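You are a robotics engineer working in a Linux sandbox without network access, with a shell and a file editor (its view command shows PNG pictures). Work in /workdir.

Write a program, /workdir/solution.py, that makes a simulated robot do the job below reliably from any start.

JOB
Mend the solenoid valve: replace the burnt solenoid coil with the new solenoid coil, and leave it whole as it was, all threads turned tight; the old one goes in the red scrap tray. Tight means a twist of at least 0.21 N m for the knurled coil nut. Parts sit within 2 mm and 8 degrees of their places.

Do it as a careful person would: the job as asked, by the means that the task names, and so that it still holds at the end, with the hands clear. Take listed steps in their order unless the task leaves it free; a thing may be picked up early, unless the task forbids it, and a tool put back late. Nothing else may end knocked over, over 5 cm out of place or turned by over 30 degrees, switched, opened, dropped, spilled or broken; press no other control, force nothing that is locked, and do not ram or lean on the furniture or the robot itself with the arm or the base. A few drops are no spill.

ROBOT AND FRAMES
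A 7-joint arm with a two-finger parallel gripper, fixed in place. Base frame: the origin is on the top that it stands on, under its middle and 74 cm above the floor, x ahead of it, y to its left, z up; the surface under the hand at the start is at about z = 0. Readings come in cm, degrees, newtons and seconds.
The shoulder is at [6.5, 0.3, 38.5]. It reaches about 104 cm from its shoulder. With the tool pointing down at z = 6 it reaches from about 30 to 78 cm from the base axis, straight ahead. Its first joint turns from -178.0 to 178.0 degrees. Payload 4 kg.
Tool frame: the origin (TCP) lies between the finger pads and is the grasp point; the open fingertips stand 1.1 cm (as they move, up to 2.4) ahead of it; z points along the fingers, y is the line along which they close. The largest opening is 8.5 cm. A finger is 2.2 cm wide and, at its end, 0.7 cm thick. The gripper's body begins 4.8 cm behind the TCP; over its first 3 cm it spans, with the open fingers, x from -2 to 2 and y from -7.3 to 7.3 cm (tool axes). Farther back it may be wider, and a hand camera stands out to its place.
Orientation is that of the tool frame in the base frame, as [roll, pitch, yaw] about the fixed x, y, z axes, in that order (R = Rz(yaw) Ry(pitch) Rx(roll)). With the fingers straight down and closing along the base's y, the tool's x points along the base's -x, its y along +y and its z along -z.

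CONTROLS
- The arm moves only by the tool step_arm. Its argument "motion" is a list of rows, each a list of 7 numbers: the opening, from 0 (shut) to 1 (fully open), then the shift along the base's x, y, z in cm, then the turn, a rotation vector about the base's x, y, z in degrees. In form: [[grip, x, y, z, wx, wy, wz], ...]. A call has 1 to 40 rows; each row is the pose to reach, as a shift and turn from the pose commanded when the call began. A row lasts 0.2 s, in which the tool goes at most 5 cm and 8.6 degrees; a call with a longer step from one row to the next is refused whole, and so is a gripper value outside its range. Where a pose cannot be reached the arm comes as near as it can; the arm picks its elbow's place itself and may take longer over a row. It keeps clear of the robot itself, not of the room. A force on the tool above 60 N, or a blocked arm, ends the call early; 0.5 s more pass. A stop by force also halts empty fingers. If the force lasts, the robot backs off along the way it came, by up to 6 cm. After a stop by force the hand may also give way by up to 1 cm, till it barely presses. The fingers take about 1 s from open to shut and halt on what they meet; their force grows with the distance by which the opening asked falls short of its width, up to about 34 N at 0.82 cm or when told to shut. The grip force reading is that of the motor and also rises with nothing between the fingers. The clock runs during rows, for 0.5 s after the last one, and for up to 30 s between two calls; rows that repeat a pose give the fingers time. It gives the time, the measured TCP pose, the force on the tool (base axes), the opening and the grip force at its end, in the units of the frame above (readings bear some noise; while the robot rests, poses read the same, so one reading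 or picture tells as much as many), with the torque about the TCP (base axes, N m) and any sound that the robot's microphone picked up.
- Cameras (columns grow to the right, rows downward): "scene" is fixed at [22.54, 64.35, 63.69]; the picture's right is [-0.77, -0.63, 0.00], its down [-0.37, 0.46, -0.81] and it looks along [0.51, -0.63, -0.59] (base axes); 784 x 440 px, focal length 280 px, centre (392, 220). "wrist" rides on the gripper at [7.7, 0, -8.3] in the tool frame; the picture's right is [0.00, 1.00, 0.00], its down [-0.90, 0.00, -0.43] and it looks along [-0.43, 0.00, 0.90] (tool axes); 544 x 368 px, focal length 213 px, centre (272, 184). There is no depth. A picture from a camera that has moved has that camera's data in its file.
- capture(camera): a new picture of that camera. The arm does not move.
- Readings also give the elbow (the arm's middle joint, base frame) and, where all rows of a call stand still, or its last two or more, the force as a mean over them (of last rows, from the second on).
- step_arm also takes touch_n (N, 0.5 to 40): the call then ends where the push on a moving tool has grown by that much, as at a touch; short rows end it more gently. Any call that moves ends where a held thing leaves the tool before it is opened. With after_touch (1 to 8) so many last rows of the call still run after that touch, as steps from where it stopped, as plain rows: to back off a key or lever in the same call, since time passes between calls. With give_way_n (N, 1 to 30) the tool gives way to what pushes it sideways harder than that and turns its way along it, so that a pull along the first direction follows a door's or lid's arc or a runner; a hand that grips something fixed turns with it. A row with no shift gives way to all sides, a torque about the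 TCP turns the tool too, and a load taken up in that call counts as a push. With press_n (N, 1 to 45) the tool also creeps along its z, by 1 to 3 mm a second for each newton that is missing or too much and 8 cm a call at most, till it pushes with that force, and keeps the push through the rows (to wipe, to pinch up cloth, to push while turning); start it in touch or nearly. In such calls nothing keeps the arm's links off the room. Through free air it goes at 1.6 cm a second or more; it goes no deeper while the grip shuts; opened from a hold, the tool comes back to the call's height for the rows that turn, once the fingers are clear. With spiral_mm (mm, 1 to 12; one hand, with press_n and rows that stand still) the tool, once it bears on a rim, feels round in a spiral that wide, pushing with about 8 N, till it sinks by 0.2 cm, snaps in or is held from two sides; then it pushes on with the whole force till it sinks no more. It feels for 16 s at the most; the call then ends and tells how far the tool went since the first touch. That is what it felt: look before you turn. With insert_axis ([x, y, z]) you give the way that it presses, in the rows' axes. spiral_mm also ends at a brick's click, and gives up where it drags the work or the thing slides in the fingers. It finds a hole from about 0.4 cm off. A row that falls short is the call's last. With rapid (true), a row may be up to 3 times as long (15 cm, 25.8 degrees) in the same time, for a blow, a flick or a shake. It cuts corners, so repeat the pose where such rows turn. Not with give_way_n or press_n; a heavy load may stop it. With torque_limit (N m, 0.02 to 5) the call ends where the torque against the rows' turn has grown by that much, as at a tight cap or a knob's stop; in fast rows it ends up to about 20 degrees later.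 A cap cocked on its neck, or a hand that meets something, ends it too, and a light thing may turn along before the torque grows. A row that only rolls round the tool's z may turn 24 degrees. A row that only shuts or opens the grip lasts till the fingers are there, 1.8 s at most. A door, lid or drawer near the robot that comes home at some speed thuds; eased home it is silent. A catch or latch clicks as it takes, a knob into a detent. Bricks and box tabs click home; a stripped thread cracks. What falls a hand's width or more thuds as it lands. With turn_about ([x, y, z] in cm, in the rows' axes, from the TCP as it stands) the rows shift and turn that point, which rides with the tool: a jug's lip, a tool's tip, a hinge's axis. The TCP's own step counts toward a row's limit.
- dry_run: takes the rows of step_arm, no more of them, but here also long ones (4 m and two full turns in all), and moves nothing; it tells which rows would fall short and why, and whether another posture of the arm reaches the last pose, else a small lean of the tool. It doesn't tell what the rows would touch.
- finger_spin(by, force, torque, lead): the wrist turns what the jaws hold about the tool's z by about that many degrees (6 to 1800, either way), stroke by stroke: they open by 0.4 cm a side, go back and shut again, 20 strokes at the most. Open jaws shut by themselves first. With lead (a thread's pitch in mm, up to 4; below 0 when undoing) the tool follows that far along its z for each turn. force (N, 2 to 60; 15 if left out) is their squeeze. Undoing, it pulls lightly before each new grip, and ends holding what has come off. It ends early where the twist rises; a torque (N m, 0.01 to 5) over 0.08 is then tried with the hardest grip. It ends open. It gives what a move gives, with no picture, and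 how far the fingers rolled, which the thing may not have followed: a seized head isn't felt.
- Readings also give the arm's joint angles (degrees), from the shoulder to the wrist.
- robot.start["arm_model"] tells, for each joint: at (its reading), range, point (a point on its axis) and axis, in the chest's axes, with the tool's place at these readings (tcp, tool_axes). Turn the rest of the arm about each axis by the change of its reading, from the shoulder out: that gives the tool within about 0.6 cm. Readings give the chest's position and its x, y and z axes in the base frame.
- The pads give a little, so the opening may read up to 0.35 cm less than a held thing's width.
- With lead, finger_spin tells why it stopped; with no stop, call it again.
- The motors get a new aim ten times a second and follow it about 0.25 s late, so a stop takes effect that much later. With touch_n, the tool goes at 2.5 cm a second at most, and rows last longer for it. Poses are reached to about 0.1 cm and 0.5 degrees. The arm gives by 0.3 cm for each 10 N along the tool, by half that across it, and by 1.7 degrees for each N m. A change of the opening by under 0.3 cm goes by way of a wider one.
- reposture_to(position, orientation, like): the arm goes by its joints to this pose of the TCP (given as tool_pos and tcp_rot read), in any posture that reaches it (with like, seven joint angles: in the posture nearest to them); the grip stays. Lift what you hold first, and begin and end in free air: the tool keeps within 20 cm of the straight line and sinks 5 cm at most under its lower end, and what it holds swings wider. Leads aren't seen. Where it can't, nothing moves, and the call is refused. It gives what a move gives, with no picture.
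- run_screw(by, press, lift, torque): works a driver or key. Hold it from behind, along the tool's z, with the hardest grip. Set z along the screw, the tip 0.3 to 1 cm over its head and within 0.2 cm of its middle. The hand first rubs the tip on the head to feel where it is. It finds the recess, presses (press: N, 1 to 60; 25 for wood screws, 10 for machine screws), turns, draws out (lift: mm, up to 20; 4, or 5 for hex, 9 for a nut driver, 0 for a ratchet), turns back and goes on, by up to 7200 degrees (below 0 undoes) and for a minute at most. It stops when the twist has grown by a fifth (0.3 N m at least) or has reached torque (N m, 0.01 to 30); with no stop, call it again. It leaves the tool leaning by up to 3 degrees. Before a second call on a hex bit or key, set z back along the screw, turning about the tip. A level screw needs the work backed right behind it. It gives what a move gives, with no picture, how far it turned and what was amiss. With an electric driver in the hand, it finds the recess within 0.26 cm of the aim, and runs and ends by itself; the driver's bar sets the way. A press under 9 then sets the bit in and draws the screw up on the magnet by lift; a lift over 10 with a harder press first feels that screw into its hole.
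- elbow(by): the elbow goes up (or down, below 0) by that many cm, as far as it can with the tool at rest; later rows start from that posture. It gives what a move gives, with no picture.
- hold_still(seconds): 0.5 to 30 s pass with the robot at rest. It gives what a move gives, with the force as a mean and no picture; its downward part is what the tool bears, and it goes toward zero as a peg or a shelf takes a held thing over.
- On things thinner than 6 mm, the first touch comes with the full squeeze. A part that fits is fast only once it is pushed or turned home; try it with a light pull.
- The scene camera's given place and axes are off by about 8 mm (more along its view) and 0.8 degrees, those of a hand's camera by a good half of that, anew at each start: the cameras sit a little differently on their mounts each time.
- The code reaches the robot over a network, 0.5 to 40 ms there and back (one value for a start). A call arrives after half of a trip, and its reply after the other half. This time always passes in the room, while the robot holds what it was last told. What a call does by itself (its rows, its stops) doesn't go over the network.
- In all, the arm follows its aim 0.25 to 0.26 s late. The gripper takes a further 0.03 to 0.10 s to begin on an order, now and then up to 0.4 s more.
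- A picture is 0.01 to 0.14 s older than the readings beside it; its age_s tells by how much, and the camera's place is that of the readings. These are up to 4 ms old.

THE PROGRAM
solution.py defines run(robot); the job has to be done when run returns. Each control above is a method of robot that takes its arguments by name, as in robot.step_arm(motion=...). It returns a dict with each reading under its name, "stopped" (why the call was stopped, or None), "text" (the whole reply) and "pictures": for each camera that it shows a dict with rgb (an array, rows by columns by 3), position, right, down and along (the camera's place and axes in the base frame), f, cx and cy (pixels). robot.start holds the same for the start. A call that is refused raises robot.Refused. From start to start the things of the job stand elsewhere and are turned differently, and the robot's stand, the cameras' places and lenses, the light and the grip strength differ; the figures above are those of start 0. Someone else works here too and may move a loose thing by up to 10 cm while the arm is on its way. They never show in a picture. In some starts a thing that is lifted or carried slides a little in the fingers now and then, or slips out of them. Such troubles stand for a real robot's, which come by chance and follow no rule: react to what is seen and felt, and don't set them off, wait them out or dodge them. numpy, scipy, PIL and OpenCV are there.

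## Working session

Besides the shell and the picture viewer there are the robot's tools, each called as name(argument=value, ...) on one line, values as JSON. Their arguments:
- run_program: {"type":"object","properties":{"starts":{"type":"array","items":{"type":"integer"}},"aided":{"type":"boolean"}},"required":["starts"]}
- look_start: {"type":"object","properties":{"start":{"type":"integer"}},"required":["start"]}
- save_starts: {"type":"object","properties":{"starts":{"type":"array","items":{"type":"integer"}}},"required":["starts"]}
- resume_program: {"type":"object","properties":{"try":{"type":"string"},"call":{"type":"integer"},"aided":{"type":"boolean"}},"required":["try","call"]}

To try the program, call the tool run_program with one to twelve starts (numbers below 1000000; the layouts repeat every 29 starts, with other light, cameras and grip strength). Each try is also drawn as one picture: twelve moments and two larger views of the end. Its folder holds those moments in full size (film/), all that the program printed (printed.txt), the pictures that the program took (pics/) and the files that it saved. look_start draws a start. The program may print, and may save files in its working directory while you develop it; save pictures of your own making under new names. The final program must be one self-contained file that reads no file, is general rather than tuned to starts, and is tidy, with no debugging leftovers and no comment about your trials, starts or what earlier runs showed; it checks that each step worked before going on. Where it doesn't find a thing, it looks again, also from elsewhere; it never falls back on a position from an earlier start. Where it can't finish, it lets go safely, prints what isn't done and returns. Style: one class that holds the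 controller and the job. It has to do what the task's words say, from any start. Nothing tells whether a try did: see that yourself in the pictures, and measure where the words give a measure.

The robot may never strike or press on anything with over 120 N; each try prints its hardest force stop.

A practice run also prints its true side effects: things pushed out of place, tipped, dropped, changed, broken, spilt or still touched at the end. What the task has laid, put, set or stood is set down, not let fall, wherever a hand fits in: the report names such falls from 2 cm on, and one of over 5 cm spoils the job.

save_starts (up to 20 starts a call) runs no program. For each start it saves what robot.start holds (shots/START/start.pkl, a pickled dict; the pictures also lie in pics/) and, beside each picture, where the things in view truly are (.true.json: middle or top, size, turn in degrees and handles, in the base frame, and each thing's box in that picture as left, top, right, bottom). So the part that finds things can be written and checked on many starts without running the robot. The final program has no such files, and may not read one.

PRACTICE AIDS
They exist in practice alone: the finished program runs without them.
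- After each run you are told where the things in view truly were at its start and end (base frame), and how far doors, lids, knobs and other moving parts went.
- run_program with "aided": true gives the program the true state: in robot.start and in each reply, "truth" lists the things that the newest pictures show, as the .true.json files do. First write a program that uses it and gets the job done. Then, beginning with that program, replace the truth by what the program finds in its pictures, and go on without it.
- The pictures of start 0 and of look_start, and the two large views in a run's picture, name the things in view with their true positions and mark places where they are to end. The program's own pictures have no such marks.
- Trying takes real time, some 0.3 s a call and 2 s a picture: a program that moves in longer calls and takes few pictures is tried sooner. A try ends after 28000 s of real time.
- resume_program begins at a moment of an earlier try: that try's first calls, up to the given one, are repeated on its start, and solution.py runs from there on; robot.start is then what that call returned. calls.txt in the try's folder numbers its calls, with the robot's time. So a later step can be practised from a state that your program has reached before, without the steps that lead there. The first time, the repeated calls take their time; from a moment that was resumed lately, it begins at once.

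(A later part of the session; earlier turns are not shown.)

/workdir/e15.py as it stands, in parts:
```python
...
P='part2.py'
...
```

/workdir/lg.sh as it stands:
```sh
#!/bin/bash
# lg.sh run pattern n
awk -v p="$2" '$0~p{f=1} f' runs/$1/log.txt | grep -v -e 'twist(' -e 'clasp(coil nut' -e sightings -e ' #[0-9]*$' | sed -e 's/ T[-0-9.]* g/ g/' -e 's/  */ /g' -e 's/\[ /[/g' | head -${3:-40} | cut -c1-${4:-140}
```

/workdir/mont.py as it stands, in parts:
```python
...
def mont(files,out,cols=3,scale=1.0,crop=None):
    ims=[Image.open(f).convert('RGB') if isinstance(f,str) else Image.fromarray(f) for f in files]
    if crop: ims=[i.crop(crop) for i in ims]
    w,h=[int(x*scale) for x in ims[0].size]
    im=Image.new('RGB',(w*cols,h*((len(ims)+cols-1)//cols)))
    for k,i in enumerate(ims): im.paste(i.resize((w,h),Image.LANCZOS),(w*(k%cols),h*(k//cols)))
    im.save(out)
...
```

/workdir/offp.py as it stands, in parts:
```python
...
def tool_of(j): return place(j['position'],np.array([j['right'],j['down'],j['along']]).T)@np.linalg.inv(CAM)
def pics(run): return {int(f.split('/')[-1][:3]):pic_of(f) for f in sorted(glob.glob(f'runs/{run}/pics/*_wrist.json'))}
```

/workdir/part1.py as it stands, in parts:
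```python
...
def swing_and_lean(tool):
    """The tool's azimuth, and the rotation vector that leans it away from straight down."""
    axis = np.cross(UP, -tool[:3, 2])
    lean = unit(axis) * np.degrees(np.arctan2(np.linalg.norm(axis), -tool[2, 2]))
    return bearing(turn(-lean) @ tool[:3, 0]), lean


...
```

View /workdir/runs/051_start1031/film.png

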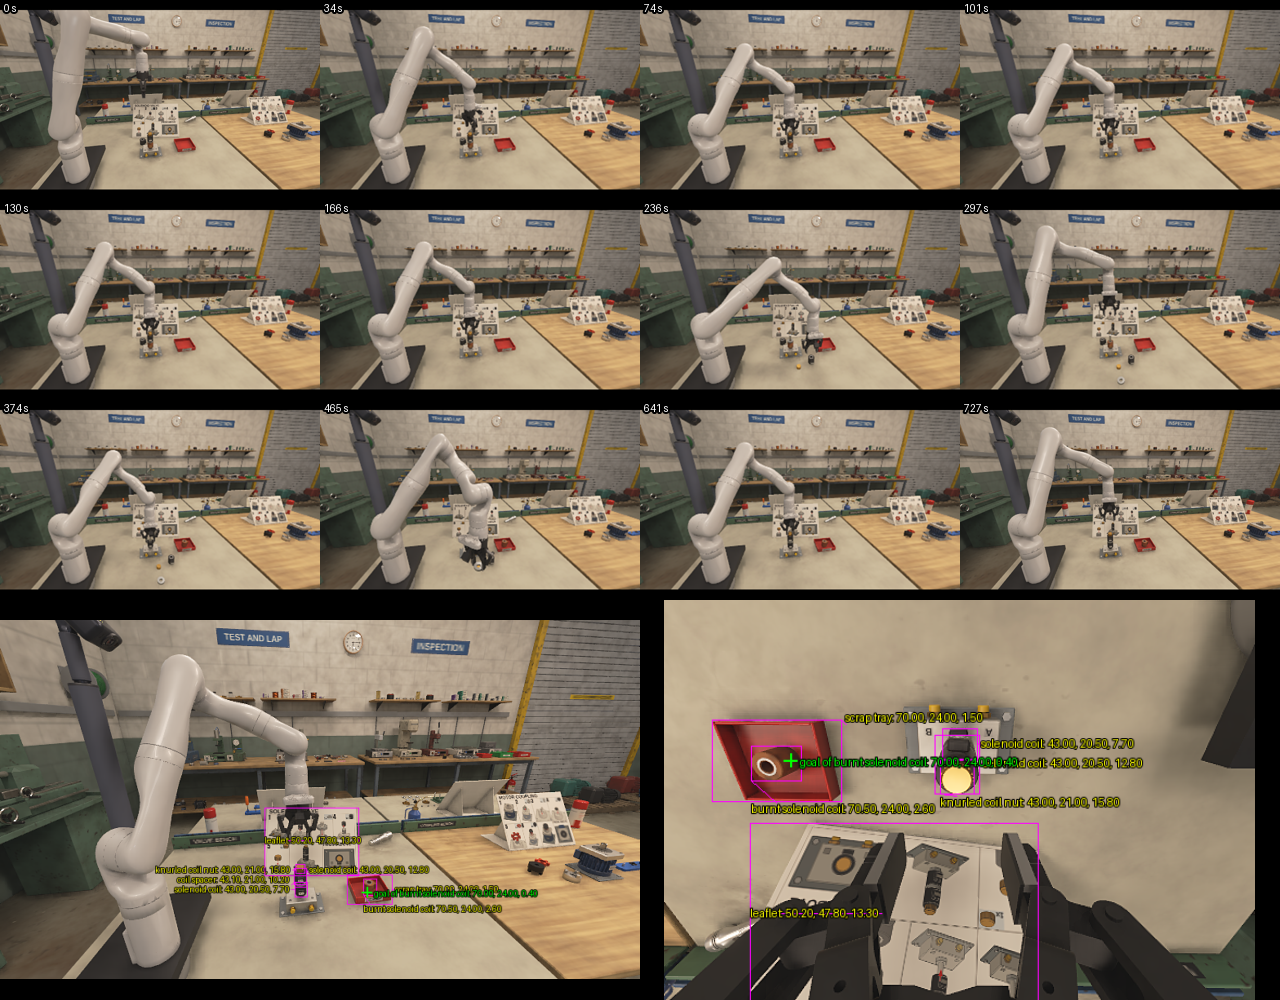

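run_program(starts=[1036,1037,1038,1039,1040,1041,1042,1043,1044,1045,1046,1047])

```text
start 1036: the program ran to its end; ended at 858 s after 442 calls; force stops 0; side effects: none; picture: runs/052_start1036/film.png
truly, at the start (base frame, cm): solenoid coil middle [41.0, 36.8, 2.2], turned -20.0 degrees; coil spacer middle [34.0, 48.0, 10.3], turned 90.0 degrees; solenoid coil middle [34.5, 48.0, 12.8], turned 90.0 degrees; knurled coil nut middle [34.0, 48.0, 15.8], turned 90.0 degrees; burnt solenoid coil middle [34.5, 48.0, 7.7], turned 90.0 degrees; red scrap tray top [31.0, 75.0, 0.4], turned 90.0 degrees; leaflet middle [1.3, 48.6, 13.3], turned 95.0 degrees
truly, at the end (base frame, cm): solenoid coil middle [34.5, 48.0, 7.7], turned 87.0 degrees; solenoid coil middle [34.5, 48.0, 12.8], turned 89.0 degrees; knurled coil nut middle [34.0, 48.0, 15.8], turned 131.0 degrees; burnt solenoid coil middle [31.0, 75.1, 2.6], turned 157.0 degrees; red scrap tray top [31.0, 75.0, 0.4], turned 90.0 degrees; leaflet middle [1.3, 48.6, 13.3], turned 95.0 degrees; scrap tray middle [31.0, 75.0, 1.5], turned 90.0 degrees

start 1037: the program ran to its end; ended at 410 s after 220 calls; force stops 0; side effects: none; picture: runs/052_start1037/film.png
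truly, at the start (base frame, cm): solenoid coil middle [47.8, 21.9, 2.2], turned -32.0 degrees; coil spacer middle [34.0, 48.0, 10.3], turned 90.0 degrees; solenoid coil middle [34.5, 48.0, 12.8], turned 90.0 degrees; knurled coil nut middle [34.0, 48.0, 15.8], turned 90.0 degrees; burnt solenoid coil middle [34.5, 48.0, 7.7], turned 90.0 degrees; red scrap tray top [31.0, 75.0, 0.4], turned 90.0 degrees; leaflet middle [0.9, 46.5, 13.3], turned 99.0 degrees
truly, at the end (base frame, cm): solenoid coil middle [47.8, 21.9, 2.2], turned -32.0 degrees; coil spacer middle [35.1, 31.1, 0.5], turned 90.0 degrees; solenoid coil middle [46.1, 40.0, 2.2], turned 84.0 degrees; knurled coil nut middle [46.9, 49.0, 0.9], turned -51.0 degrees; burnt solenoid coil middle [60.0, 79.0, 1.9], turned -170.0 degrees; red scrap tray top [31.0, 75.0, 0.4], turned 90.0 degrees; scrap tray middle [31.0, 75.0, 1.5], turned 90.0 degrees
Stopped: a place that the hand has to go to is out of reach. Not done: scrap the burnt coil; fit the new coil; fit the spacer; fit the sound coil; screw the nut tight; check the tray; check the valve.

start 1038: the program ran to its end; ended at 716 s after 364 calls; force stops 0; side effects: none; picture: runs/052_start1038/film.png
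truly, at the start (base frame, cm): solenoid coil middle [43.1, 48.0, 2.2], turned 171.0 degrees; coil spacer middle [29.0, 53.0, 10.3], turned 90.0 degrees; solenoid coil middle [29.5, 53.0, 12.8], turned 90.0 degrees; knurled coil nut middle [29.0, 53.0, 15.8], turned 90.0 degrees; burnt solenoid coil middle [29.5, 53.0, 7.7], turned 90.0 degrees; red scrap tray top [26.0, 80.0, 0.4], turned 90.0 degrees; leaflet middle [3.3, 46.8, 13.3], turned 97.0 degrees
truly, at the end (base frame, cm): solenoid coil middle [29.5, 53.0, 7.7], turned 90.0 degrees; solenoid coil middle [29.5, 53.0, 12.8], turned 90.0 degrees; knurled coil nut middle [29.0, 53.0, 15.8], turned 171.0 degrees; burnt solenoid coil middle [26.0, 79.1, 2.6], turned 163.0 degrees; red scrap tray top [26.0, 80.0, 0.4], turned 90.0 degrees; leaflet middle [3.3, 46.8, 13.3], turned 97.0 degrees; scrap tray middle [26.0, 80.0, 1.5], turned 90.0 degrees

start 1039: the program ran to its end; ended at 648 s after 313 calls; force stops 0; side effects: none; picture: runs/052_start1039/film.png
truly, at the start (base frame, cm): solenoid coil middle [51.1, -28.1, 2.2], turned 128.0 degrees; coil spacer middle [53.0, -19.0, 10.3], turned 0.0 degrees; solenoid coil middle [53.0, -19.5, 12.8], turned 0.0 degrees; knurled coil nut middle [53.0, -19.0, 15.8], turned 0.0 degrees; burnt solenoid coil middle [53.0, -19.5, 7.7], turned 0.0 degrees; red scrap tray top [80.0, -16.0, 0.4], turned 0.0 degrees; leaflet middle [45.5, 14.2, 13.3], turned 17.0 degrees
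truly, at the end (base frame, cm): solenoid coil middle [53.0, -19.5, 7.7], turned 0.0 degrees; coil spacer middle [53.0, -19.1, 10.2], turned -1.0 degrees; solenoid coil middle [53.0, -19.5, 12.8], turned 0.0 degrees; knurled coil nut middle [53.0, -19.0, 15.8], turned 90.0 degrees; burnt solenoid coil middle [79.7, -15.8, 2.6], turned 80.0 degrees; red scrap tray top [80.0, -16.0, 0.4], turned 0.0 degrees; scrap tray middle [80.0, -16.0, 1.5], turned 0.0 degrees; leaflet middle [45.5, 14.2, 13.3], turned 17.0 degrees

start 1040: the program ran to its end; ended at 660 s after 320 calls; force stops 0; side effects: none; picture: runs/052_start1040/film.png
truly, at the start (base frame, cm): solenoid coil middle [39.5, 29.5, 2.2], turned -79.0 degrees; solenoid coil middle [34.5, 48.0, 12.8], turned 90.0 degrees; knurled coil nut middle [34.0, 48.0, 15.8], turned 90.0 degrees; burnt solenoid coil middle [34.5, 48.0, 7.7], turned 90.0 degrees; red scrap tray top [31.0, 75.0, 0.4], turned 90.0 degrees
truly, at the end (base frame, cm): solenoid coil middle [34.4, 48.0, 7.7], turned 89.0 degrees; solenoid coil middle [34.4, 48.0, 12.8], turned 90.0 degrees; knurled coil nut middle [34.0, 48.0, 15.8], turned 176.0 degrees; burnt solenoid coil middle [30.8, 75.0, 2.6], turned 159.0 degrees; red scrap tray top [31.0, 75.0, 0.4], turned 90.0 degrees; leaflet middle [9.2, 58.6, 13.3], turned 78.0 degrees; scrap tray middle [31.0, 75.0, 1.5], turned 90.0 degrees

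start 1041: the program ran to its end; ended at 713 s after 340 calls; force stops 0; side effects: none; picture: runs/052_start1041/film.png
truly, at the start (base frame, cm): solenoid coil middle [58.9, -11.2, 2.2], turned -89.0 degrees; coil spacer middle [53.0, 1.0, 10.3], turned 0.0 degrees; solenoid coil middle [53.0, 0.5, 12.8], turned 0.0 degrees; knurled coil nut middle [53.0, 1.0, 15.8], turned 0.0 degrees; burnt solenoid coil middle [53.0, 0.5, 7.7], turned 0.0 degrees; red scrap tray top [80.0, 4.0, 0.4], turned 0.0 degrees; leaflet middle [40.2, 21.9, 13.3], turned 9.0 degrees
truly, at the end (base frame, cm): solenoid coil middle [53.0, 0.5, 7.7], turned 2.0 degrees; coil spacer middle [53.0, 0.9, 10.2], turned 0.0 degrees; solenoid coil middle [53.0, 0.5, 12.8], turned 0.0 degrees; knurled coil nut middle [53.0, 1.0, 15.8], turned 81.0 degrees; burnt solenoid coil middle [79.9, 4.0, 2.6], turned 92.0 degrees; red scrap tray top [80.0, 4.0, 0.4], turned 0.0 degrees; leaflet middle [40.2, 21.9, 13.3], turned 9.0 degrees; scrap tray middle [80.0, 4.0, 1.5], turned 0.0 degrees

start 1042: the program ran to its end; ended at 676 s after 337 calls; force stops 0; side effects: none; picture: runs/052_start1042/film.png
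truly, at the start (base frame, cm): solenoid coil middle [65.6, 35.2, 2.2], turned -36.0 degrees; coil spacer middle [55.2, 18.4, 10.3], turned -135.0 degrees; solenoid coil middle [54.8, 18.7, 12.8], turned -135.0 degrees; knurled coil nut middle [55.2, 18.4, 15.8], turned -135.0 degrees; burnt solenoid coil middle [54.8, 18.7, 7.7], turned -135.0 degrees; red scrap tray top [38.2, -2.8, 0.4], turned -135.0 degrees; scrap tray middle [38.2, -2.8, 1.5], turned -135.0 degrees
truly, at the end (base frame, cm): solenoid coil middle [54.8, 18.7, 7.7], turned -135.0 degrees; solenoid coil middle [54.8, 18.7, 12.8], turned -135.0 degrees; knurled coil nut middle [55.2, 18.4, 15.8], turned -100.0 degrees; burnt solenoid coil middle [38.7, -2.8, 2.6], turned 86.0 degrees; red scrap tray top [38.2, -2.8, 0.4], turned -135.0 degrees; leaflet middle [81.3, 2.2, 13.3], turned -153.0 degrees; scrap tray middle [38.2, -2.8, 1.5], turned -135.0 degrees

start 1043: the program ran to its end; ended at 680 s after 350 calls; force stops 0; side effects: none; picture: runs/052_start1043/film.png
truly, at the start (base frame, cm): solenoid coil middle [56.9, 19.3, 2.2], turned 5.0 degrees; coil spacer middle [43.8, 24.1, 10.3], turned 45.0 degrees; solenoid coil middle [44.2, 23.7, 12.8], turned 45.0 degrees; knurled coil nut middle [43.8, 24.1, 15.8], turned 45.0 degrees; burnt solenoid coil middle [44.2, 23.7, 7.7], turned 45.0 degrees; red scrap tray top [60.8, 45.3, 0.4], turned 45.0 degrees
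truly, at the end (base frame, cm): solenoid coil middle [44.2, 23.8, 7.7], turned 47.0 degrees; coil spacer middle [43.8, 24.0, 10.2], turned 52.0 degrees; solenoid coil middle [44.1, 23.7, 12.8], turned 45.0 degrees; knurled coil nut middle [43.8, 24.1, 15.8], turned 131.0 degrees; burnt solenoid coil middle [61.0, 45.2, 2.6], turned 127.0 degrees; red scrap tray top [60.8, 45.3, 0.4], turned 45.0 degrees; leaflet middle [19.7, 41.9, 13.3], turned 39.0 degrees; scrap tray middle [60.8, 45.3, 1.5], turned 45.0 degrees

start 1044: the program ran to its end; ended at 723 s after 370 calls; force stops 0; side effects: none; picture: runs/052_start1044/film.png
truly, at the start (base frame, cm): solenoid coil middle [53.4, -3.5, 2.2], turned 136.0 degrees; coil spacer middle [52.3, -15.6, 10.3], turned -45.0 degrees; solenoid coil middle [52.0, -15.9, 12.8], turned -45.0 degrees; knurled coil nut middle [52.3, -15.6, 15.8], turned -45.0 degrees; burnt solenoid coil middle [52.0, -15.9, 7.7], turned -45.0 degrees; red scrap tray top [73.5, -32.5, 0.4], turned -45.0 degrees; leaflet middle [70.3, 6.7, 13.3], turned -53.0 degrees
truly, at the end (base frame, cm): solenoid coil middle [52.0, -15.8, 7.7], turned -46.0 degrees; coil spacer middle [52.3, -15.6, 10.2], turned -44.0 degrees; solenoid coil middle [52.0, -15.9, 12.8], turned -45.0 degrees; knurled coil nut middle [52.3, -15.6, 15.8], turned 35.0 degrees; burnt solenoid coil middle [73.6, -32.6, 2.6], turned 71.0 degrees; red scrap tray top [73.5, -32.5, 0.4], turned -45.0 degrees; leaflet middle [70.3, 6.7, 13.3], turned -53.0 degrees; scrap tray middle [73.5, -32.5, 1.5], turned -45.0 degrees

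start 1045: the program ran to its end; ended at 892 s after 467 calls; force stops 0; side effects: none; picture: runs/052_start1045/film.png
truly, at the start (base frame, cm): solenoid coil middle [42.0, 13.1, 2.2], turned -67.0 degrees; coil spacer middle [43.8, 31.1, 10.3], turned 45.0 degrees; solenoid coil middle [44.2, 30.8, 12.8], turned 45.0 degrees; knurled coil nut middle [43.8, 31.1, 15.8], turned 45.0 degrees; burnt solenoid coil middle [44.2, 30.8, 7.7], turned 45.0 degrees; red scrap tray top [60.8, 52.3, 0.4], turned 45.0 degrees; leaflet middle [19.5, 40.9, 13.3], turned 35.0 degrees
truly, at the end (base frame, cm): solenoid coil middle [44.2, 30.8, 7.7], turned 44.0 degrees; solenoid coil middle [44.1, 30.8, 12.8], turned 46.0 degrees; knurled coil nut middle [43.8, 31.1, 15.8], turned 138.0 degrees; burnt solenoid coil middle [60.6, 52.0, 2.6], turned 133.0 degrees; red scrap tray top [60.8, 52.3, 0.4], turned 45.0 degrees; leaflet middle [19.5, 40.9, 13.3], turned 35.0 degrees; scrap tray middle [60.8, 52.3, 1.5], turned 45.0 degrees

start 1046: the program ran to its end; ended at 659 s after 349 calls; force stops 0; side effects: none; picture: runs/052_start1046/film.png
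truly, at the start (base frame, cm): solenoid coil middle [32.2, 49.7, 2.2], turned 20.0 degrees; coil spacer middle [19.0, 53.0, 10.3], turned 90.0 degrees; solenoid coil middle [19.5, 53.0, 12.8], turned 90.0 degrees; knurled coil nut middle [19.0, 53.0, 15.8], turned 90.0 degrees; burnt solenoid coil middle [19.5, 53.0, 7.7], turned 90.0 degrees; red scrap tray top [16.0, 80.0, 0.4], turned 90.0 degrees; leaflet middle [-15.6, 46.0, 13.3], turned 88.0 degrees
truly, at the end (base frame, cm): solenoid coil middle [32.5, 51.9, 1.9], turned 147.0 degrees; coil spacer middle [4.9, 49.1, 0.5], turned 90.0 degrees; solenoid coil middle [35.5, 40.1, 2.2], turned 89.0 degrees; knurled coil nut middle [25.9, 37.1, 0.9], turned -46.0 degrees; burnt solenoid coil middle [15.7, 79.2, 2.6], turned 168.0 degrees; red scrap tray top [16.0, 80.0, 0.4], turned 90.0 degrees; scrap tray middle [16.0, 80.0, 1.5], turned 90.0 degrees
Stopped: the new coil could not be gripped straight. Not done: fit the new coil; fit the spacer; fit the sound coil; screw the nut tight; check the tray; check the valve.

start 1047: the program ran to its end; ended at 687 s after 349 calls; force stops 0; side effects: none; picture: runs/052_start1047/film.png
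truly, at the start (base frame, cm): solenoid coil middle [33.5, 37.8, 2.2], turned 99.0 degrees; coil spacer middle [19.0, 53.0, 10.3], turned 90.0 degrees; solenoid coil middle [19.5, 53.0, 12.8], turned 90.0 degrees; knurled coil nut middle [19.0, 53.0, 15.8], turned 90.0 degrees; burnt solenoid coil middle [19.5, 53.0, 7.7], turned 90.0 degrees; red scrap tray top [16.0, 80.0, 0.4], turned 90.0 degrees
truly, at the end (base frame, cm): solenoid coil middle [19.4, 52.9, 7.7], turned 88.0 degrees; solenoid coil middle [19.5, 53.0, 12.8], turned 90.0 degrees; knurled coil nut middle [19.0, 53.0, 15.8], turned -179.0 degrees; burnt solenoid coil middle [16.0, 79.6, 2.6], turned 171.0 degrees; red scrap tray top [16.0, 80.0, 0.4], turned 90.0 degrees; leaflet middle [-1.9, 48.0, 13.3], turned 85.0 degrees; scrap tray middle [16.0, 80.0, 1.5], turned 90.0 degrees
```

```bash
cd /workdir; for r in runs/052_*; do echo $r printed=$(wc -c < $r/printed.txt) slips=$(grep -c hold_still $r/calls.txt) spins=$(grep -c finger_spin $r/calls.txt); done; grep hold_still runs/052_start1046/calls.txt runs/052_start1037/calls.txt; cat offp.py; ls runs/052_start1046/pics | grep -c png
```

```text
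runs/052_start1036 printed=0 slips=3 spins=1
runs/052_start1037 printed=201 slips=4 spins=0
runs/052_start1038 printed=0 slips=0 spins=1
runs/052_start1039 printed=0 slips=0 spins=1
runs/052_start1040 printed=0 slips=0 spins=1
runs/052_start1041 printed=0 slips=1 spins=1
runs/052_start1042 printed=0 slips=0 spins=1
runs/052_start1043 printed=0 slips=1 spins=1
runs/052_start1044 printed=0 slips=2 spins=1
runs/052_start1045 printed=0 slips=2 spins=1
runs/052_start1046 printed=171 slips=1 spins=0
runs/052_start1047 printed=0 slips=0 spins=1
runs/052_start1046/calls.txt:172 331.5 s hold_still
runs/052_start1037/calls.txt:97 201.4 s hold_still
runs/052_start1037/calls.txt:118 233.1 s hold_still
runs/052_start1037/calls.txt:156 297.1 s hold_still
runs/052_start1037/calls.txt:175 330.6 s hold_still
from off import *
import glob,json,PIL.Image as I
CAM=place([7.7,0,-8.3],np.array([[0,1,0],[-.903,0,-.43],[-.43,0,.903]]).T)
def pic_of(f):
    j=json.load(open(f)); j['rgb']=np.array(I.open(f[:-4]+'png').convert('RGB')); return j
def tool_of(j): return place(j['position'],np.array([j['right'],j['down'],j['along']]).T)@np.linalg.inv(CAM)
def pics(run): return {int(f.split('/')[-1][:3]):pic_of(f) for f in sorted(glob.glob(f'runs/{run}/pics/*_wrist.json'))}
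69
```

View /workdir/runs/052_start1046/film.png

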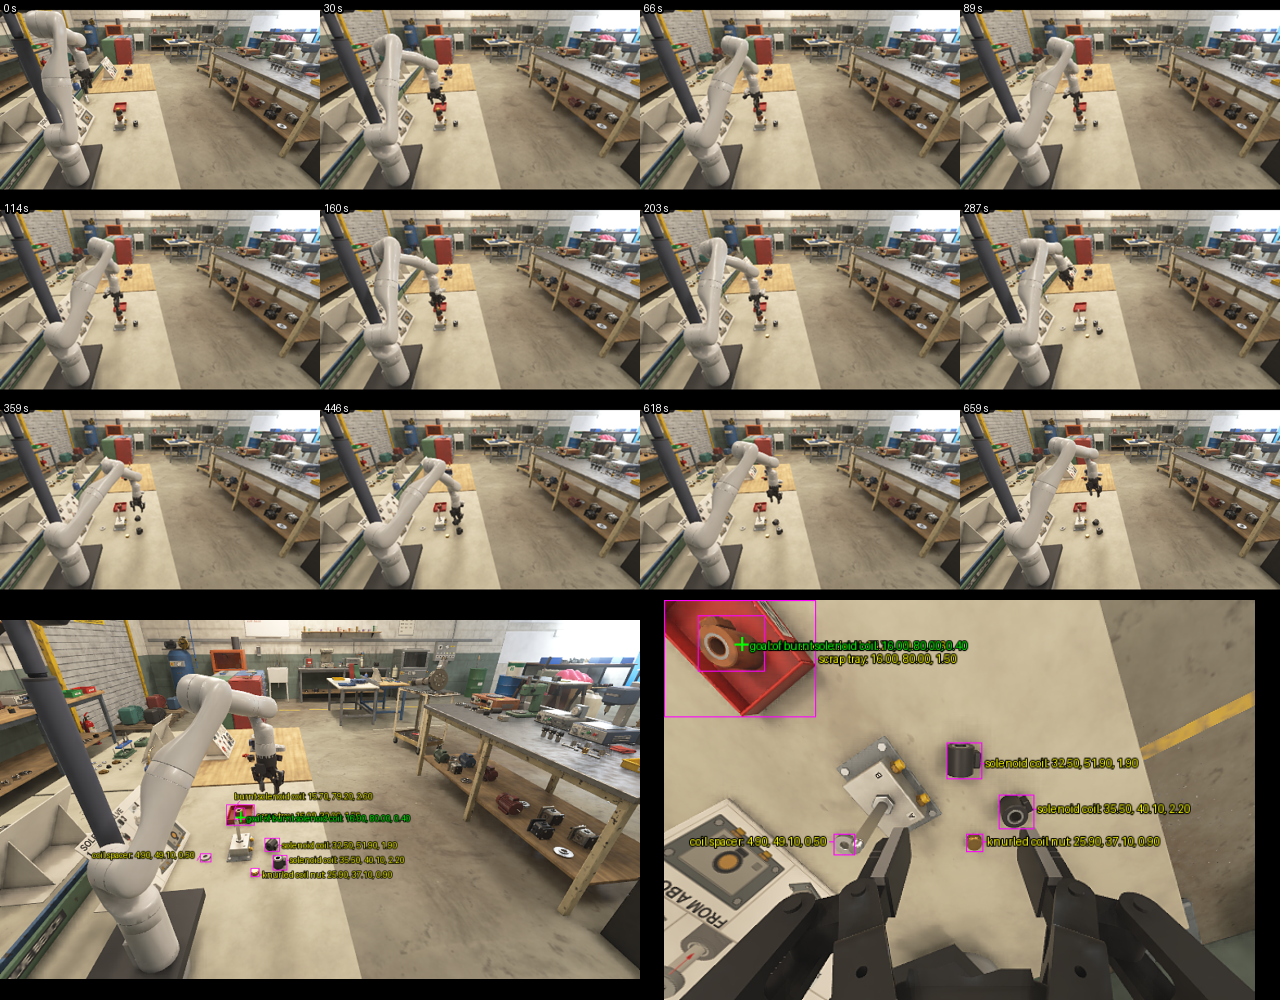

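View /workdir/runs/052_start1037/film.png

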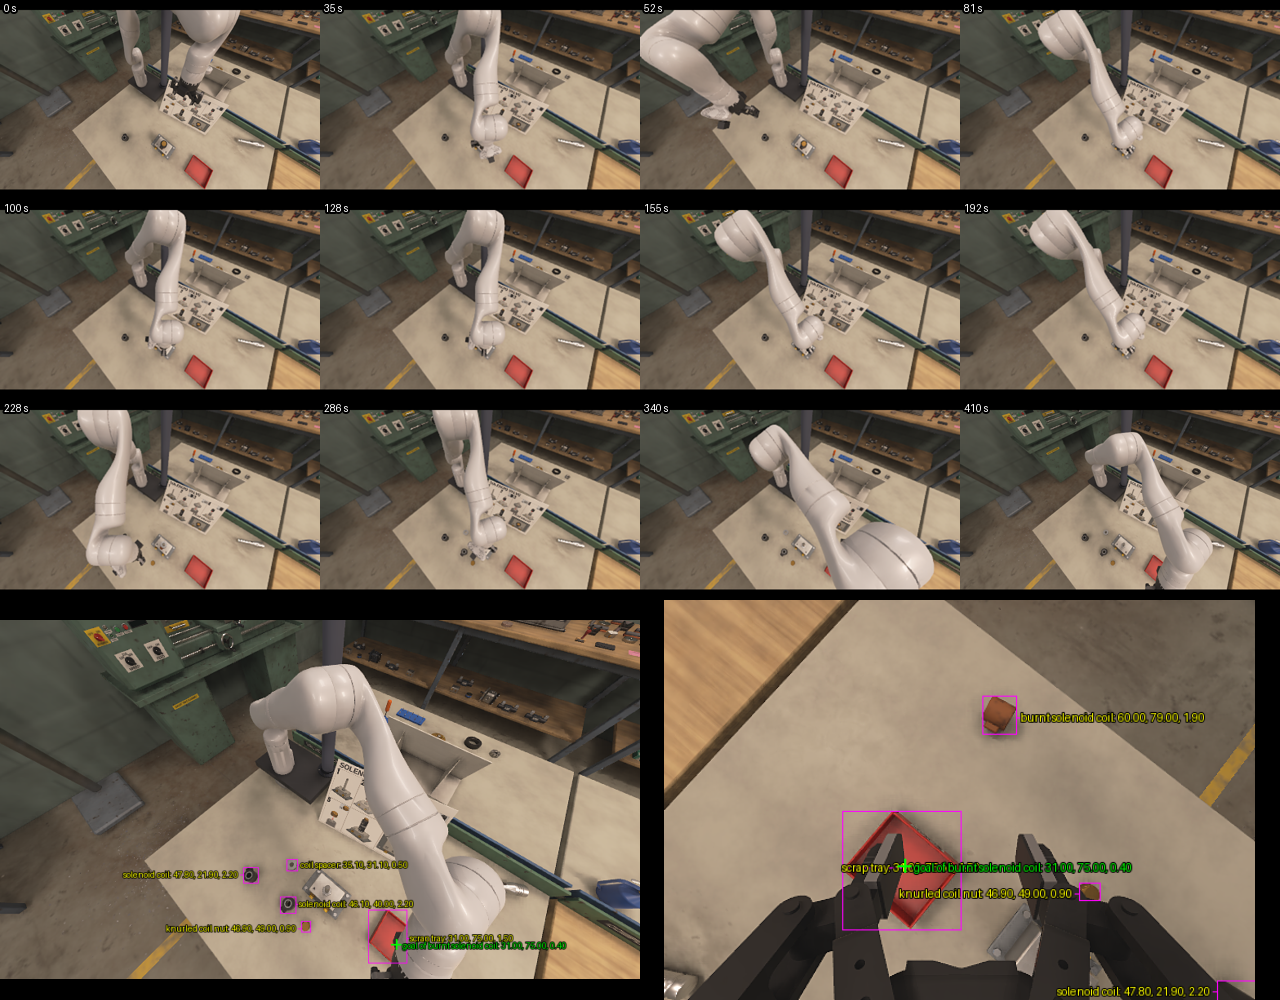

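```bash
cd /workdir && cat part1.py part2.py dev.py > solution.py
```

```text
(no output)
```

run_program(starts=[1046,1037], aided=true)

```text
start 1046: the program ran to its end; ended at 637 s after 322 calls; force stops 0; side effects: none; picture: runs/053_start1046/film.png
truly, at the start (base frame, cm): solenoid coil middle [32.2, 49.7, 2.2], turned 20.0 degrees; coil spacer middle [19.0, 53.0, 10.3], turned 90.0 degrees; solenoid coil middle [19.5, 53.0, 12.8], turned 90.0 degrees; knurled coil nut middle [19.0, 53.0, 15.8], turned 90.0 degrees; burnt solenoid coil middle [19.5, 53.0, 7.7], turned 90.0 degrees; red scrap tray top [16.0, 80.0, 0.4], turned 90.0 degrees; leaflet middle [-15.6, 46.0, 13.3], turned 88.0 degrees
truly, at the end (base frame, cm): solenoid coil middle [19.5, 53.0, 7.7], turned 90.0 degrees; coil spacer middle [19.0, 53.0, 10.2], turned 84.0 degrees; solenoid coil middle [19.5, 53.0, 12.8], turned 90.0 degrees; knurled coil nut middle [19.0, 53.0, 15.8], turned 31.0 degrees; burnt solenoid coil middle [15.8, 79.4, 2.6], turned 168.0 degrees; red scrap tray top [16.0, 80.0, 0.4], turned 90.0 degrees; scrap tray middle [16.0, 80.0, 1.5], turned 90.0 degrees; leaflet middle [-15.6, 46.0, 13.3], turned 88.0 degrees
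real 365 troubles []

start 1037: the program ran to its end; ended at 657 s after 336 calls; force stops 0; side effects: none; picture: runs/053_start1037/film.png
truly, at the start (base frame, cm): solenoid coil middle [47.8, 21.9, 2.2], turned -32.0 degrees; coil spacer middle [34.0, 48.0, 10.3], turned 90.0 degrees; solenoid coil middle [34.5, 48.0, 12.8], turned 90.0 degrees; knurled coil nut middle [34.0, 48.0, 15.8], turned 90.0 degrees; burnt solenoid coil middle [34.5, 48.0, 7.7], turned 90.0 degrees; red scrap tray top [31.0, 75.0, 0.4], turned 90.0 degrees; leaflet middle [0.9, 46.5, 13.3], turned 99.0 degrees
truly, at the end (base frame, cm): solenoid coil middle [34.5, 48.0, 7.7], turned 90.0 degrees; solenoid coil middle [34.4, 48.0, 12.8], turned 90.0 degrees; knurled coil nut middle [34.0, 48.0, 15.8], turned 174.0 degrees; burnt solenoid coil middle [31.0, 75.1, 2.6], turned 167.0 degrees; red scrap tray top [31.0, 75.0, 0.4], turned 90.0 degrees; leaflet middle [0.9, 46.5, 13.3], turned 99.0 degrees; scrap tray middle [31.0, 75.0, 1.5], turned 90.0 degrees
real 376 troubles ['sound coil slipped out ']
```

```bash
cd /workdir && cp final_v8.py solution.py; ./lg.sh 053_start1046 'put_on.new' 70 170
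```

```text
 301.6 put_on(new coil) -> 
 301.6 fetch(new coil) -> 
 301.6 find(new coil) -> [32.06 50.06 2.14]y-70t0
 301.6 close_look(new coil,[32.06 50.03 2.14]) -> q1.14/c0.92@[32.06 50.06 2.14]y-70t0 
 301.6 look_at([32.06 50.03 2.14],22) -> view [31.18 44.68 22.03]y79t179 F[-0.2, -0.7, 1.1] g5.88 0.1 q[59, 38, -3, 88, 3, 53, 16]
 305.1 take(new coil) -> [32.06 50.16 7.2 ]y-70t0
 305.1 choose() -> [32.06 50.06 5.09]y-70t180 
 312.1 move() -> False [32.1 50.13 5.16]y-70t180 F[-0.8, 0.2, 1.1] g6.39 0.1 q[78, 62, 28, 81, -36, 46, -107]
 319.1 clasp(new coil) -> [32.08 50.15 5.12]y-70t179 F[0.0, -0.5, 0.2] g4.2 37.6 q[78, 62, 29, 81, -35, 47, -108]
 320.6 move() -> False [32.04 50.19 10.18]y-70t179 F[1.1, 0.2, -3.0] g4.2 37.6 q[79, 57, 31, 81, -33, 51, -109]
 322.5 gauge() -> True [32.02 50.14 7.11]y-70t1 grip [0.02 0.04 3.07]y-0t179 gap 4.2
 322.5 slide_down(new coil) -> 
 322.5 hover(new coil) -> 
 322.5 move() -> False [32. 50.22 22.32]y-70t179 F[0.2, -0.4, -2.1] g4.2 37.6 q[81, 47, 35, 76, -27, 65, -114]
 328.9 gauge() -> True [19.03 52.82 19.29]y0t2 grip [-0.06 0.08 2.96]y0t179 gap 4.2
 334.0 move() -> False [19.01 52.99 11.35]y0t179 F[0.9, -1.0, -2.1] g4.2 37.1 q[85, 51, 15, 86, -16, 44, -63]
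 341.8 move() -> False [19.06 53.07 19.79]y1t179 F[0.0, 0.2, 0.3] g5.92 0.0 q[87, 44, 18, 82, -15, 56, -64]
 344.3 seen_on_stem(new coil) -> True [19.04 52.9 7.65]y1t0
 344.3 move() -> False [19.11 53.01 22. ]y1t179 F[0.1, 0.2, 0.1] g5.92 0.0 q[87, 42, 19, 81, -14, 58, -65]
 346.6 put_on(spacer) -> 
 346.6 fetch(spacer) -> 
 346.6 find(spacer) -> [34.88 40. 0.46]y2t0
 346.6 close_look(spacer,[34.91 40.02 0.44]) -> q1.10/c1.00@[34.88 40. 0.46]y2t0 
 346.6 look_at([34.91 40.02 0.44],22) -> view [29.41 39.93 21.94]y0t180 F[0.1, -0.8, -0.3] g5.92 0.1 q[72, 33, 18, 100, -13, 49, -48]
 349.0 take(spacer) -> [34.91 40.04 5.49]y4t0
 349.0 choose() -> [34.88 40. 2.45]y0t180 
 352.2 move() -> False [34.96 39.97 2.23]y0t180 F[-0.8, -0.3, -0.3] g6.38 0.1 q[61, 57, 11, 97, -20, 28, -36]
 356.3 clasp(spacer) -> [34.89 40.08 2.51]y0t180 F[0.7, -0.1, 0.2] g4.2 37.4 q[61, 57, 11, 97, -20, 28, -36]
 357.6 move() -> False [34.9 40.03 7.54]y0t180 F[-0.1, -0.6, -0.5] g4.2 37.7 q[62, 51, 13, 98, -19, 33, -38]
 359.5 gauge() -> True [34.91 39.97 5.57]y6t1 grip [0.01 0.07 1.97]y-6t179 gap 4.2
 359.5 slide_down(spacer) -> 
 359.5 hover(spacer) -> 
 359.5 move() -> False [34.91 39.95 21. ]y0t180 F[0.2, -1.0, -0.7] g4.2 37.8 q[65, 37, 17, 94, -14, 51, -42]
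 367.2 gauge() -> True [19.07 52.86 17.37]y7t1 grip [0.02 0.09 2.09]y-7t179 gap 4.15
 374.1 move() -> True [19.02 53. 12.39]y0t180 F[-0.3, -0.5, 0.6] g4.15 37.3 q[85, 51, 16, 85, -18, 47, -62]
 380.1 move() -> False [19.03 52.98 19.76]y0t180 F[0.1, 0.2, 0.2] g5.85 0.1 q[86, 44, 18, 83, -16, 56, -64]
 382.4 seen_on_stem(spacer) -> True [19.04 52.9 10.25]y-15t0
 382.4 move() -> False [19.04 53.01 22.07]y0t180 F[1.4, 0.4, -0.4] g5.85 0.0 q[86, 42, 18, 81, -15, 59, -65]
 384.7 put_on(sound coil) -> 
 384.7 fetch(sound coil) -> 
 384.7 find(sound coil) -> [5.17 52.02 2.14]y0t0
 384.7 close_look(sound coil,[5.1 52. 2.13]) -> q1.13/c0.95@[5.17 52.02 2.14]y0t0 
 384.7 look_at([5.1 52. 2.13],22) -> view [-0.43 52.09 21.82]y0t180 F[-0.3, 0.6, 0.2] g5.85 0.1 q[108, 40, 19, 86, -15, 56, -85]
 387.0 take(sound coil) -> [5.2 51.82 7.11]y0t0
 387.0 choose() -> [5.17 52.02 3.79]y0t180 
 390.8 move() -> False [5.22 52.16 3.76]y0t180 F[-0.1, -0.2, 0.8] g6.44 0.0 q[98, 58, 13, 91, -20, 34, -75]
 395.5 clasp(sound coil) -> [5.11 52.01 3.83]y0t180 F[-0.5, 0.4, 0.0] g4.21 37.8 q[99, 57, 13, 91, -19, 34, -75]
 397.0 move() -> False [5.16 51.82 8.8 ]y0t180 F[-0.9, -0.7, -2.5] g4.21 38.0 q[100, 52, 14, 92, -18, 39, -76]
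 398.9 gauge() -> True [5.19 51.73 7.15]y1t0 grip [0.02 0.09 1.65]y-0t180 gap 4.21
 398.9 slide_down(sound coil) -> 
 398.9 hover(sound coil) -> 
 398.9 move() -> False [5.13 51.99 20.87]y0t180 F[0.0, 0.4, -1.8] g4.21 37.9 q[102, 40, 19, 88, -15, 54, -78]
 405.0 gauge() -> True [18.9 53.03 19.06]y-2t2 grip [0.05 0.09 1.8 ]y3t178 gap 4.21
 410.2 move() -> True [18.95 52.95 14.64]y3t178 F[-0.8, 1.0, -2.5] g4.21 38.1 q[87, 48, 16, 86, -14, 48, -63]
 415.6 move() -> False [18.95 52.96 19.95]y3t178 F[0.3, -0.6, -0.2] g5.9 0.1 q[87, 44, 18, 83, -12, 54, -64]
 417.5 seen_on_stem(sound coil) -> True [19.04 52.9 12.85]y-0t0
 417.5 move() -> False [18.84 52.94 21.92]y3t178 F[-0.8, -0.4, -0.6] g5.9 0.0 q[88, 42, 18, 82, -12, 57, -64]
 419.8 screw_on() -> 
 419.8 fetch(coil nut) -> 
 419.8 find(coil nut) -> [25.93 36.74 0.85]y1t0
 419.8 close_look(coil nut,[26.03 36.85 0.87]) -> q0.97/c0.87@[25.93 36.74 0.85]y1t0 
 419.8 look_at([26.03 36.85 0.87],22) -> view [20.66 36.78 22.05]y0t180 F[-0.4, 0.0, 0.1] g5.88 0.0 q[81, 26, 18, 112, -11, 43, -57]
 422.3 take(coil nut) -> [25.85 36.78 5.82]y0t0
 422.3 choose() -> [25.93 36.74 2.65]y0t180 
 425.5 move() -> False [26.06 36.86 2.52]y0t180 F[0.5, -1.0, 0.1] g5.18 0.1 q[66, 53, 7, 112, -21, 16, -42]
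 431.2 move() -> False [25.85 36.78 7.6 ]y0t180 F[-0.5, 0.2, -1.1] g2.86 38.8 q[69, 46, 10, 113, -20, 23, -43]
 433.1 gauge() -> True [25.85 36.78 5.65]y2t1 grip [0. 0. 1.95]y-2t179 gap 2.86
 433.1 hover(coil nut) -> 
 433.1 move() -> False [26. 36.69 21.54]y0t180 F[-0.2, -0.2, -0.2] g2.86 38.8 q[74, 29, 18, 108, -12, 44, -49]
 443.3 gauge() -> True [18.99 52.89 18.1 ]y-178t1 grip [0. 0. 1.85]y-1t179 gap 2.86
```

```bash
cd /workdir && cat > pv.py <<'EOF'
from offp import *
import sys
run=sys.argv[1]; P=pics(run); a,b=int(sys.argv[2]),int(sys.argv[3])
ims=[]
for n,j in P.items():
    if a<=n<=b:
        t=tool_of(j); az,lean=swing_and_lean(t)
        print(n,t[:3,3],f'az{az:.0f} lean{np.linalg.norm(lean):.0f} pitch{np.degrees(np.arcsin(np.clip(t[2,0],-1,1))):.0f}')
        im=j['rgb'].copy(); cv2.putText(im,str(n),(8,30),0,1,(0,255,255),2); ims.append(im)
mont(ims,sys.argv[4],4,0.7)
EOF
ls runs/052_start1046/pics | grep png | tr '\n' ' '; python3 pv.py 052_start1046 22 41 pv1.png
```

```text
000_scene.png 000_wrist.png 004_wrist.png 007_wrist.png 010_wrist.png 012_wrist.png 015_wrist.png 017_wrist.png 019_wrist.png 022_wrist.png 025_wrist.png 029_wrist.png 033_wrist.png 035_wrist.png 117_wrist.png 126_wrist.png 137_wrist.png 147_wrist.png 155_wrist.png 166_wrist.png 169_wrist.png 179_wrist.png 183_wrist.png 192_wrist.png 195_wrist.png 197_wrist.png 200_wrist.png 206_wrist.png 212_wrist.png 216_wrist.png 220_wrist.png 224_wrist.png 228_wrist.png 234_wrist.png 243_wrist.png 245_wrist.png 247_wrist.png 250_wrist.png 256_wrist.png 264_wrist.png 267_wrist.png 270_wrist.png 273_wrist.png 281_wrist.png 289_wrist.png 291_wrist.png 294_wrist.png 297_wrist.png 303_wrist.png 312_wrist.png 314_wrist.png 317_wrist.png 320_wrist.png 327_wrist.png 335_wrist.png 337_wrist.png 340_wrist.png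 343_wrist.png 348_wrist.png 356_wrist.png 359_wrist.png 361_wrist.png 364_wrist.png 369_wrist.png 377_wrist.png 379_wrist.png 381_wrist.png 384_wrist.png 390_wrist.png 22 [13.61 52.69 35.94] az-0 lean0 pitch-0
25 [12.07 69.15 31.9 ] az60 lean15 pitch15
29 [16.3  48.16 36.01] az60 lean0 pitch-0
33 [28.92 45.2  21.9 ] az60 lean0 pitch-0
35 [19.32 52.97 21.79] az-0 lean0 pitch0
```

View /workdir/pv1.png

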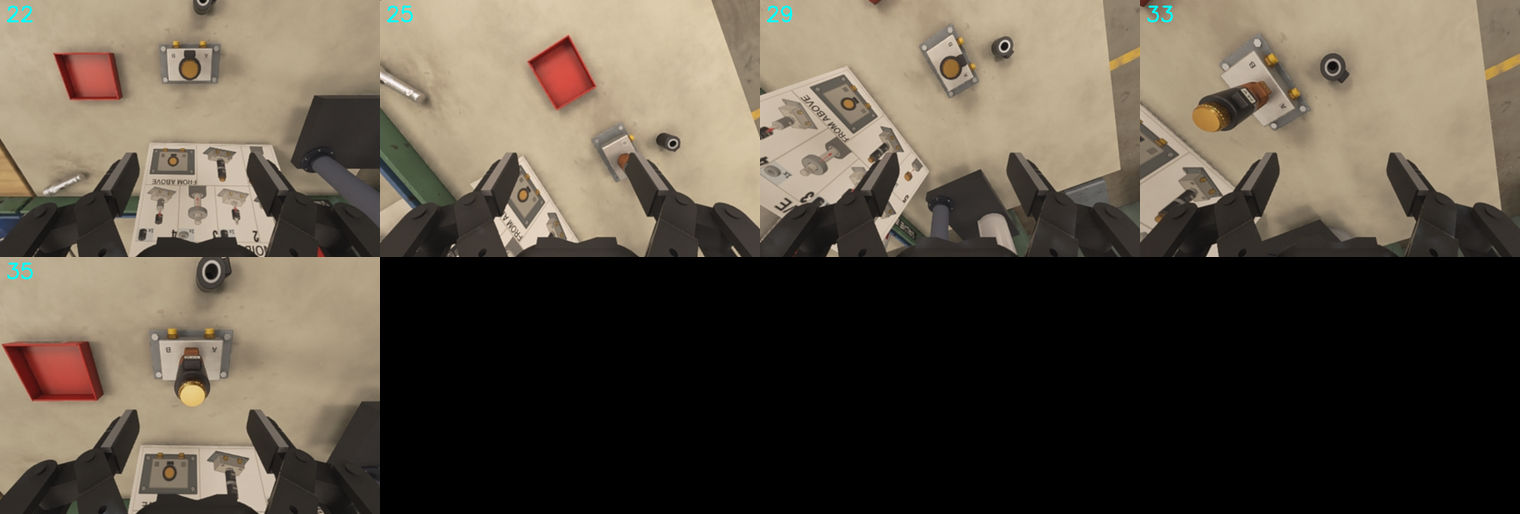

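```bash
cd /workdir && python3 pv.py 052_start1046 192 281 pv1.png; python3 pv.py 052_start1046 282 400 pv2.png
```

```text
192 [13.59 68.15 31.75] az79 lean15 pitch15
195 [13.82 68.4  21.93] az79 lean15 pitch15
197 [30.81 44.68 21.81] az79 lean0 pitch0
200 [32.28 49.96 11.18] az-70 lean0 pitch0
206 [32.06 50.04  9.92] az-70 lean0 pitch0
212 [30.34 55.29 35.71] az-71 lean0 pitch0
216 [31.86 62.42 21.81] az-71 lean0 pitch0
220 [23.57 45.89 21.87] az-52 lean0 pitch0
224 [34.9  62.49 21.81] az68 lean15 pitch15
228 [34.59 59.44  9.2 ] az68 lean0 pitch-0
234 [34.59 59.4   8.2 ] az68 lean0 pitch0
243 [29.07 47.07 21.69] az58 lean0 pitch-0
245 [29.08 39.8  21.94] az-147 lean0 pitch-0
247 [39.77 57.25 21.66] az123 lean0 pitch0
250 [33.12 54.3   9.13] az63 lean0 pitch-0
256 [33.16 54.16  8.08] az63 lean0 pitch-0
264 [29.07 47.6  22.15] az58 lean0 pitch-0
267 [33.37 61.19 21.49] az-5 lean0 pitch0
270 [27.35 40.52 21.92] az-156 lean0 pitch-0
273 [33.64 54.13  9.22] az55 lean0 pitch-0
281 [33.51 53.97  8.23] az55 lean0 pitch-0
289 [29.25 47.24 21.85] az58 lean0 pitch-0
291 [27.54 40.3  21.82] az-154 lean0 pitch0
294 [32.87 61.45 21.8 ] az-4 lean0 pitch-0
297 [33.53 54.06  9.17] az56 lean0 pitch-0
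303 [33.3  54.12  8.03] az56 lean0 pitch-0
312 [29.14 47.17 22.09] az58 lean0 pitch-0
314 [33.15 61.6  21.47] az-5 lean0 pitch-0
317 [27.18 40.49 21.82] az-155 lean0 pitch0
320 [33.43 53.91  9.36] az54 lean0 pitch0
327 [33.37 54.    8.2 ] az54 lean0 pitch-0
335 [29.14 47.35 21.88] az58 lean0 pitch-0
337 [27.83 40.29 21.81] az-153 lean0 pitch-0
340 [32.7  61.66 21.91] az-3 lean0 pitch0
343 [33.29 54.13  9.1 ] az57 lean0 pitch-0
348 [33.46 54.25  8.29] az57 lean0 pitch-0
356 [29.03 47.31 21.76] az58 lean0 pitch-0
359 [32.59 61.22 21.72] az-3 lean0 pitch-0
361 [27.78 40.23 22.08] az-153 lean0 pitch0
364 [33.27 53.72  9.12] az56 lean0 pitch-0
369 [33.41 54.    8.24] az57 lean0 pitch0
377 [29.05 47.07 21.77] az58 lean0 pitch-0
379 [27.7  40.31 21.93] az-153 lean0 pitch0
381 [32.76 61.3  21.85] az-3 lean0 pitch-0
384 [33.38 54.05  9.33] az57 lean0 pitch-0
390 [33.29 53.97  8.32] az56 lean0 pitch-0
```

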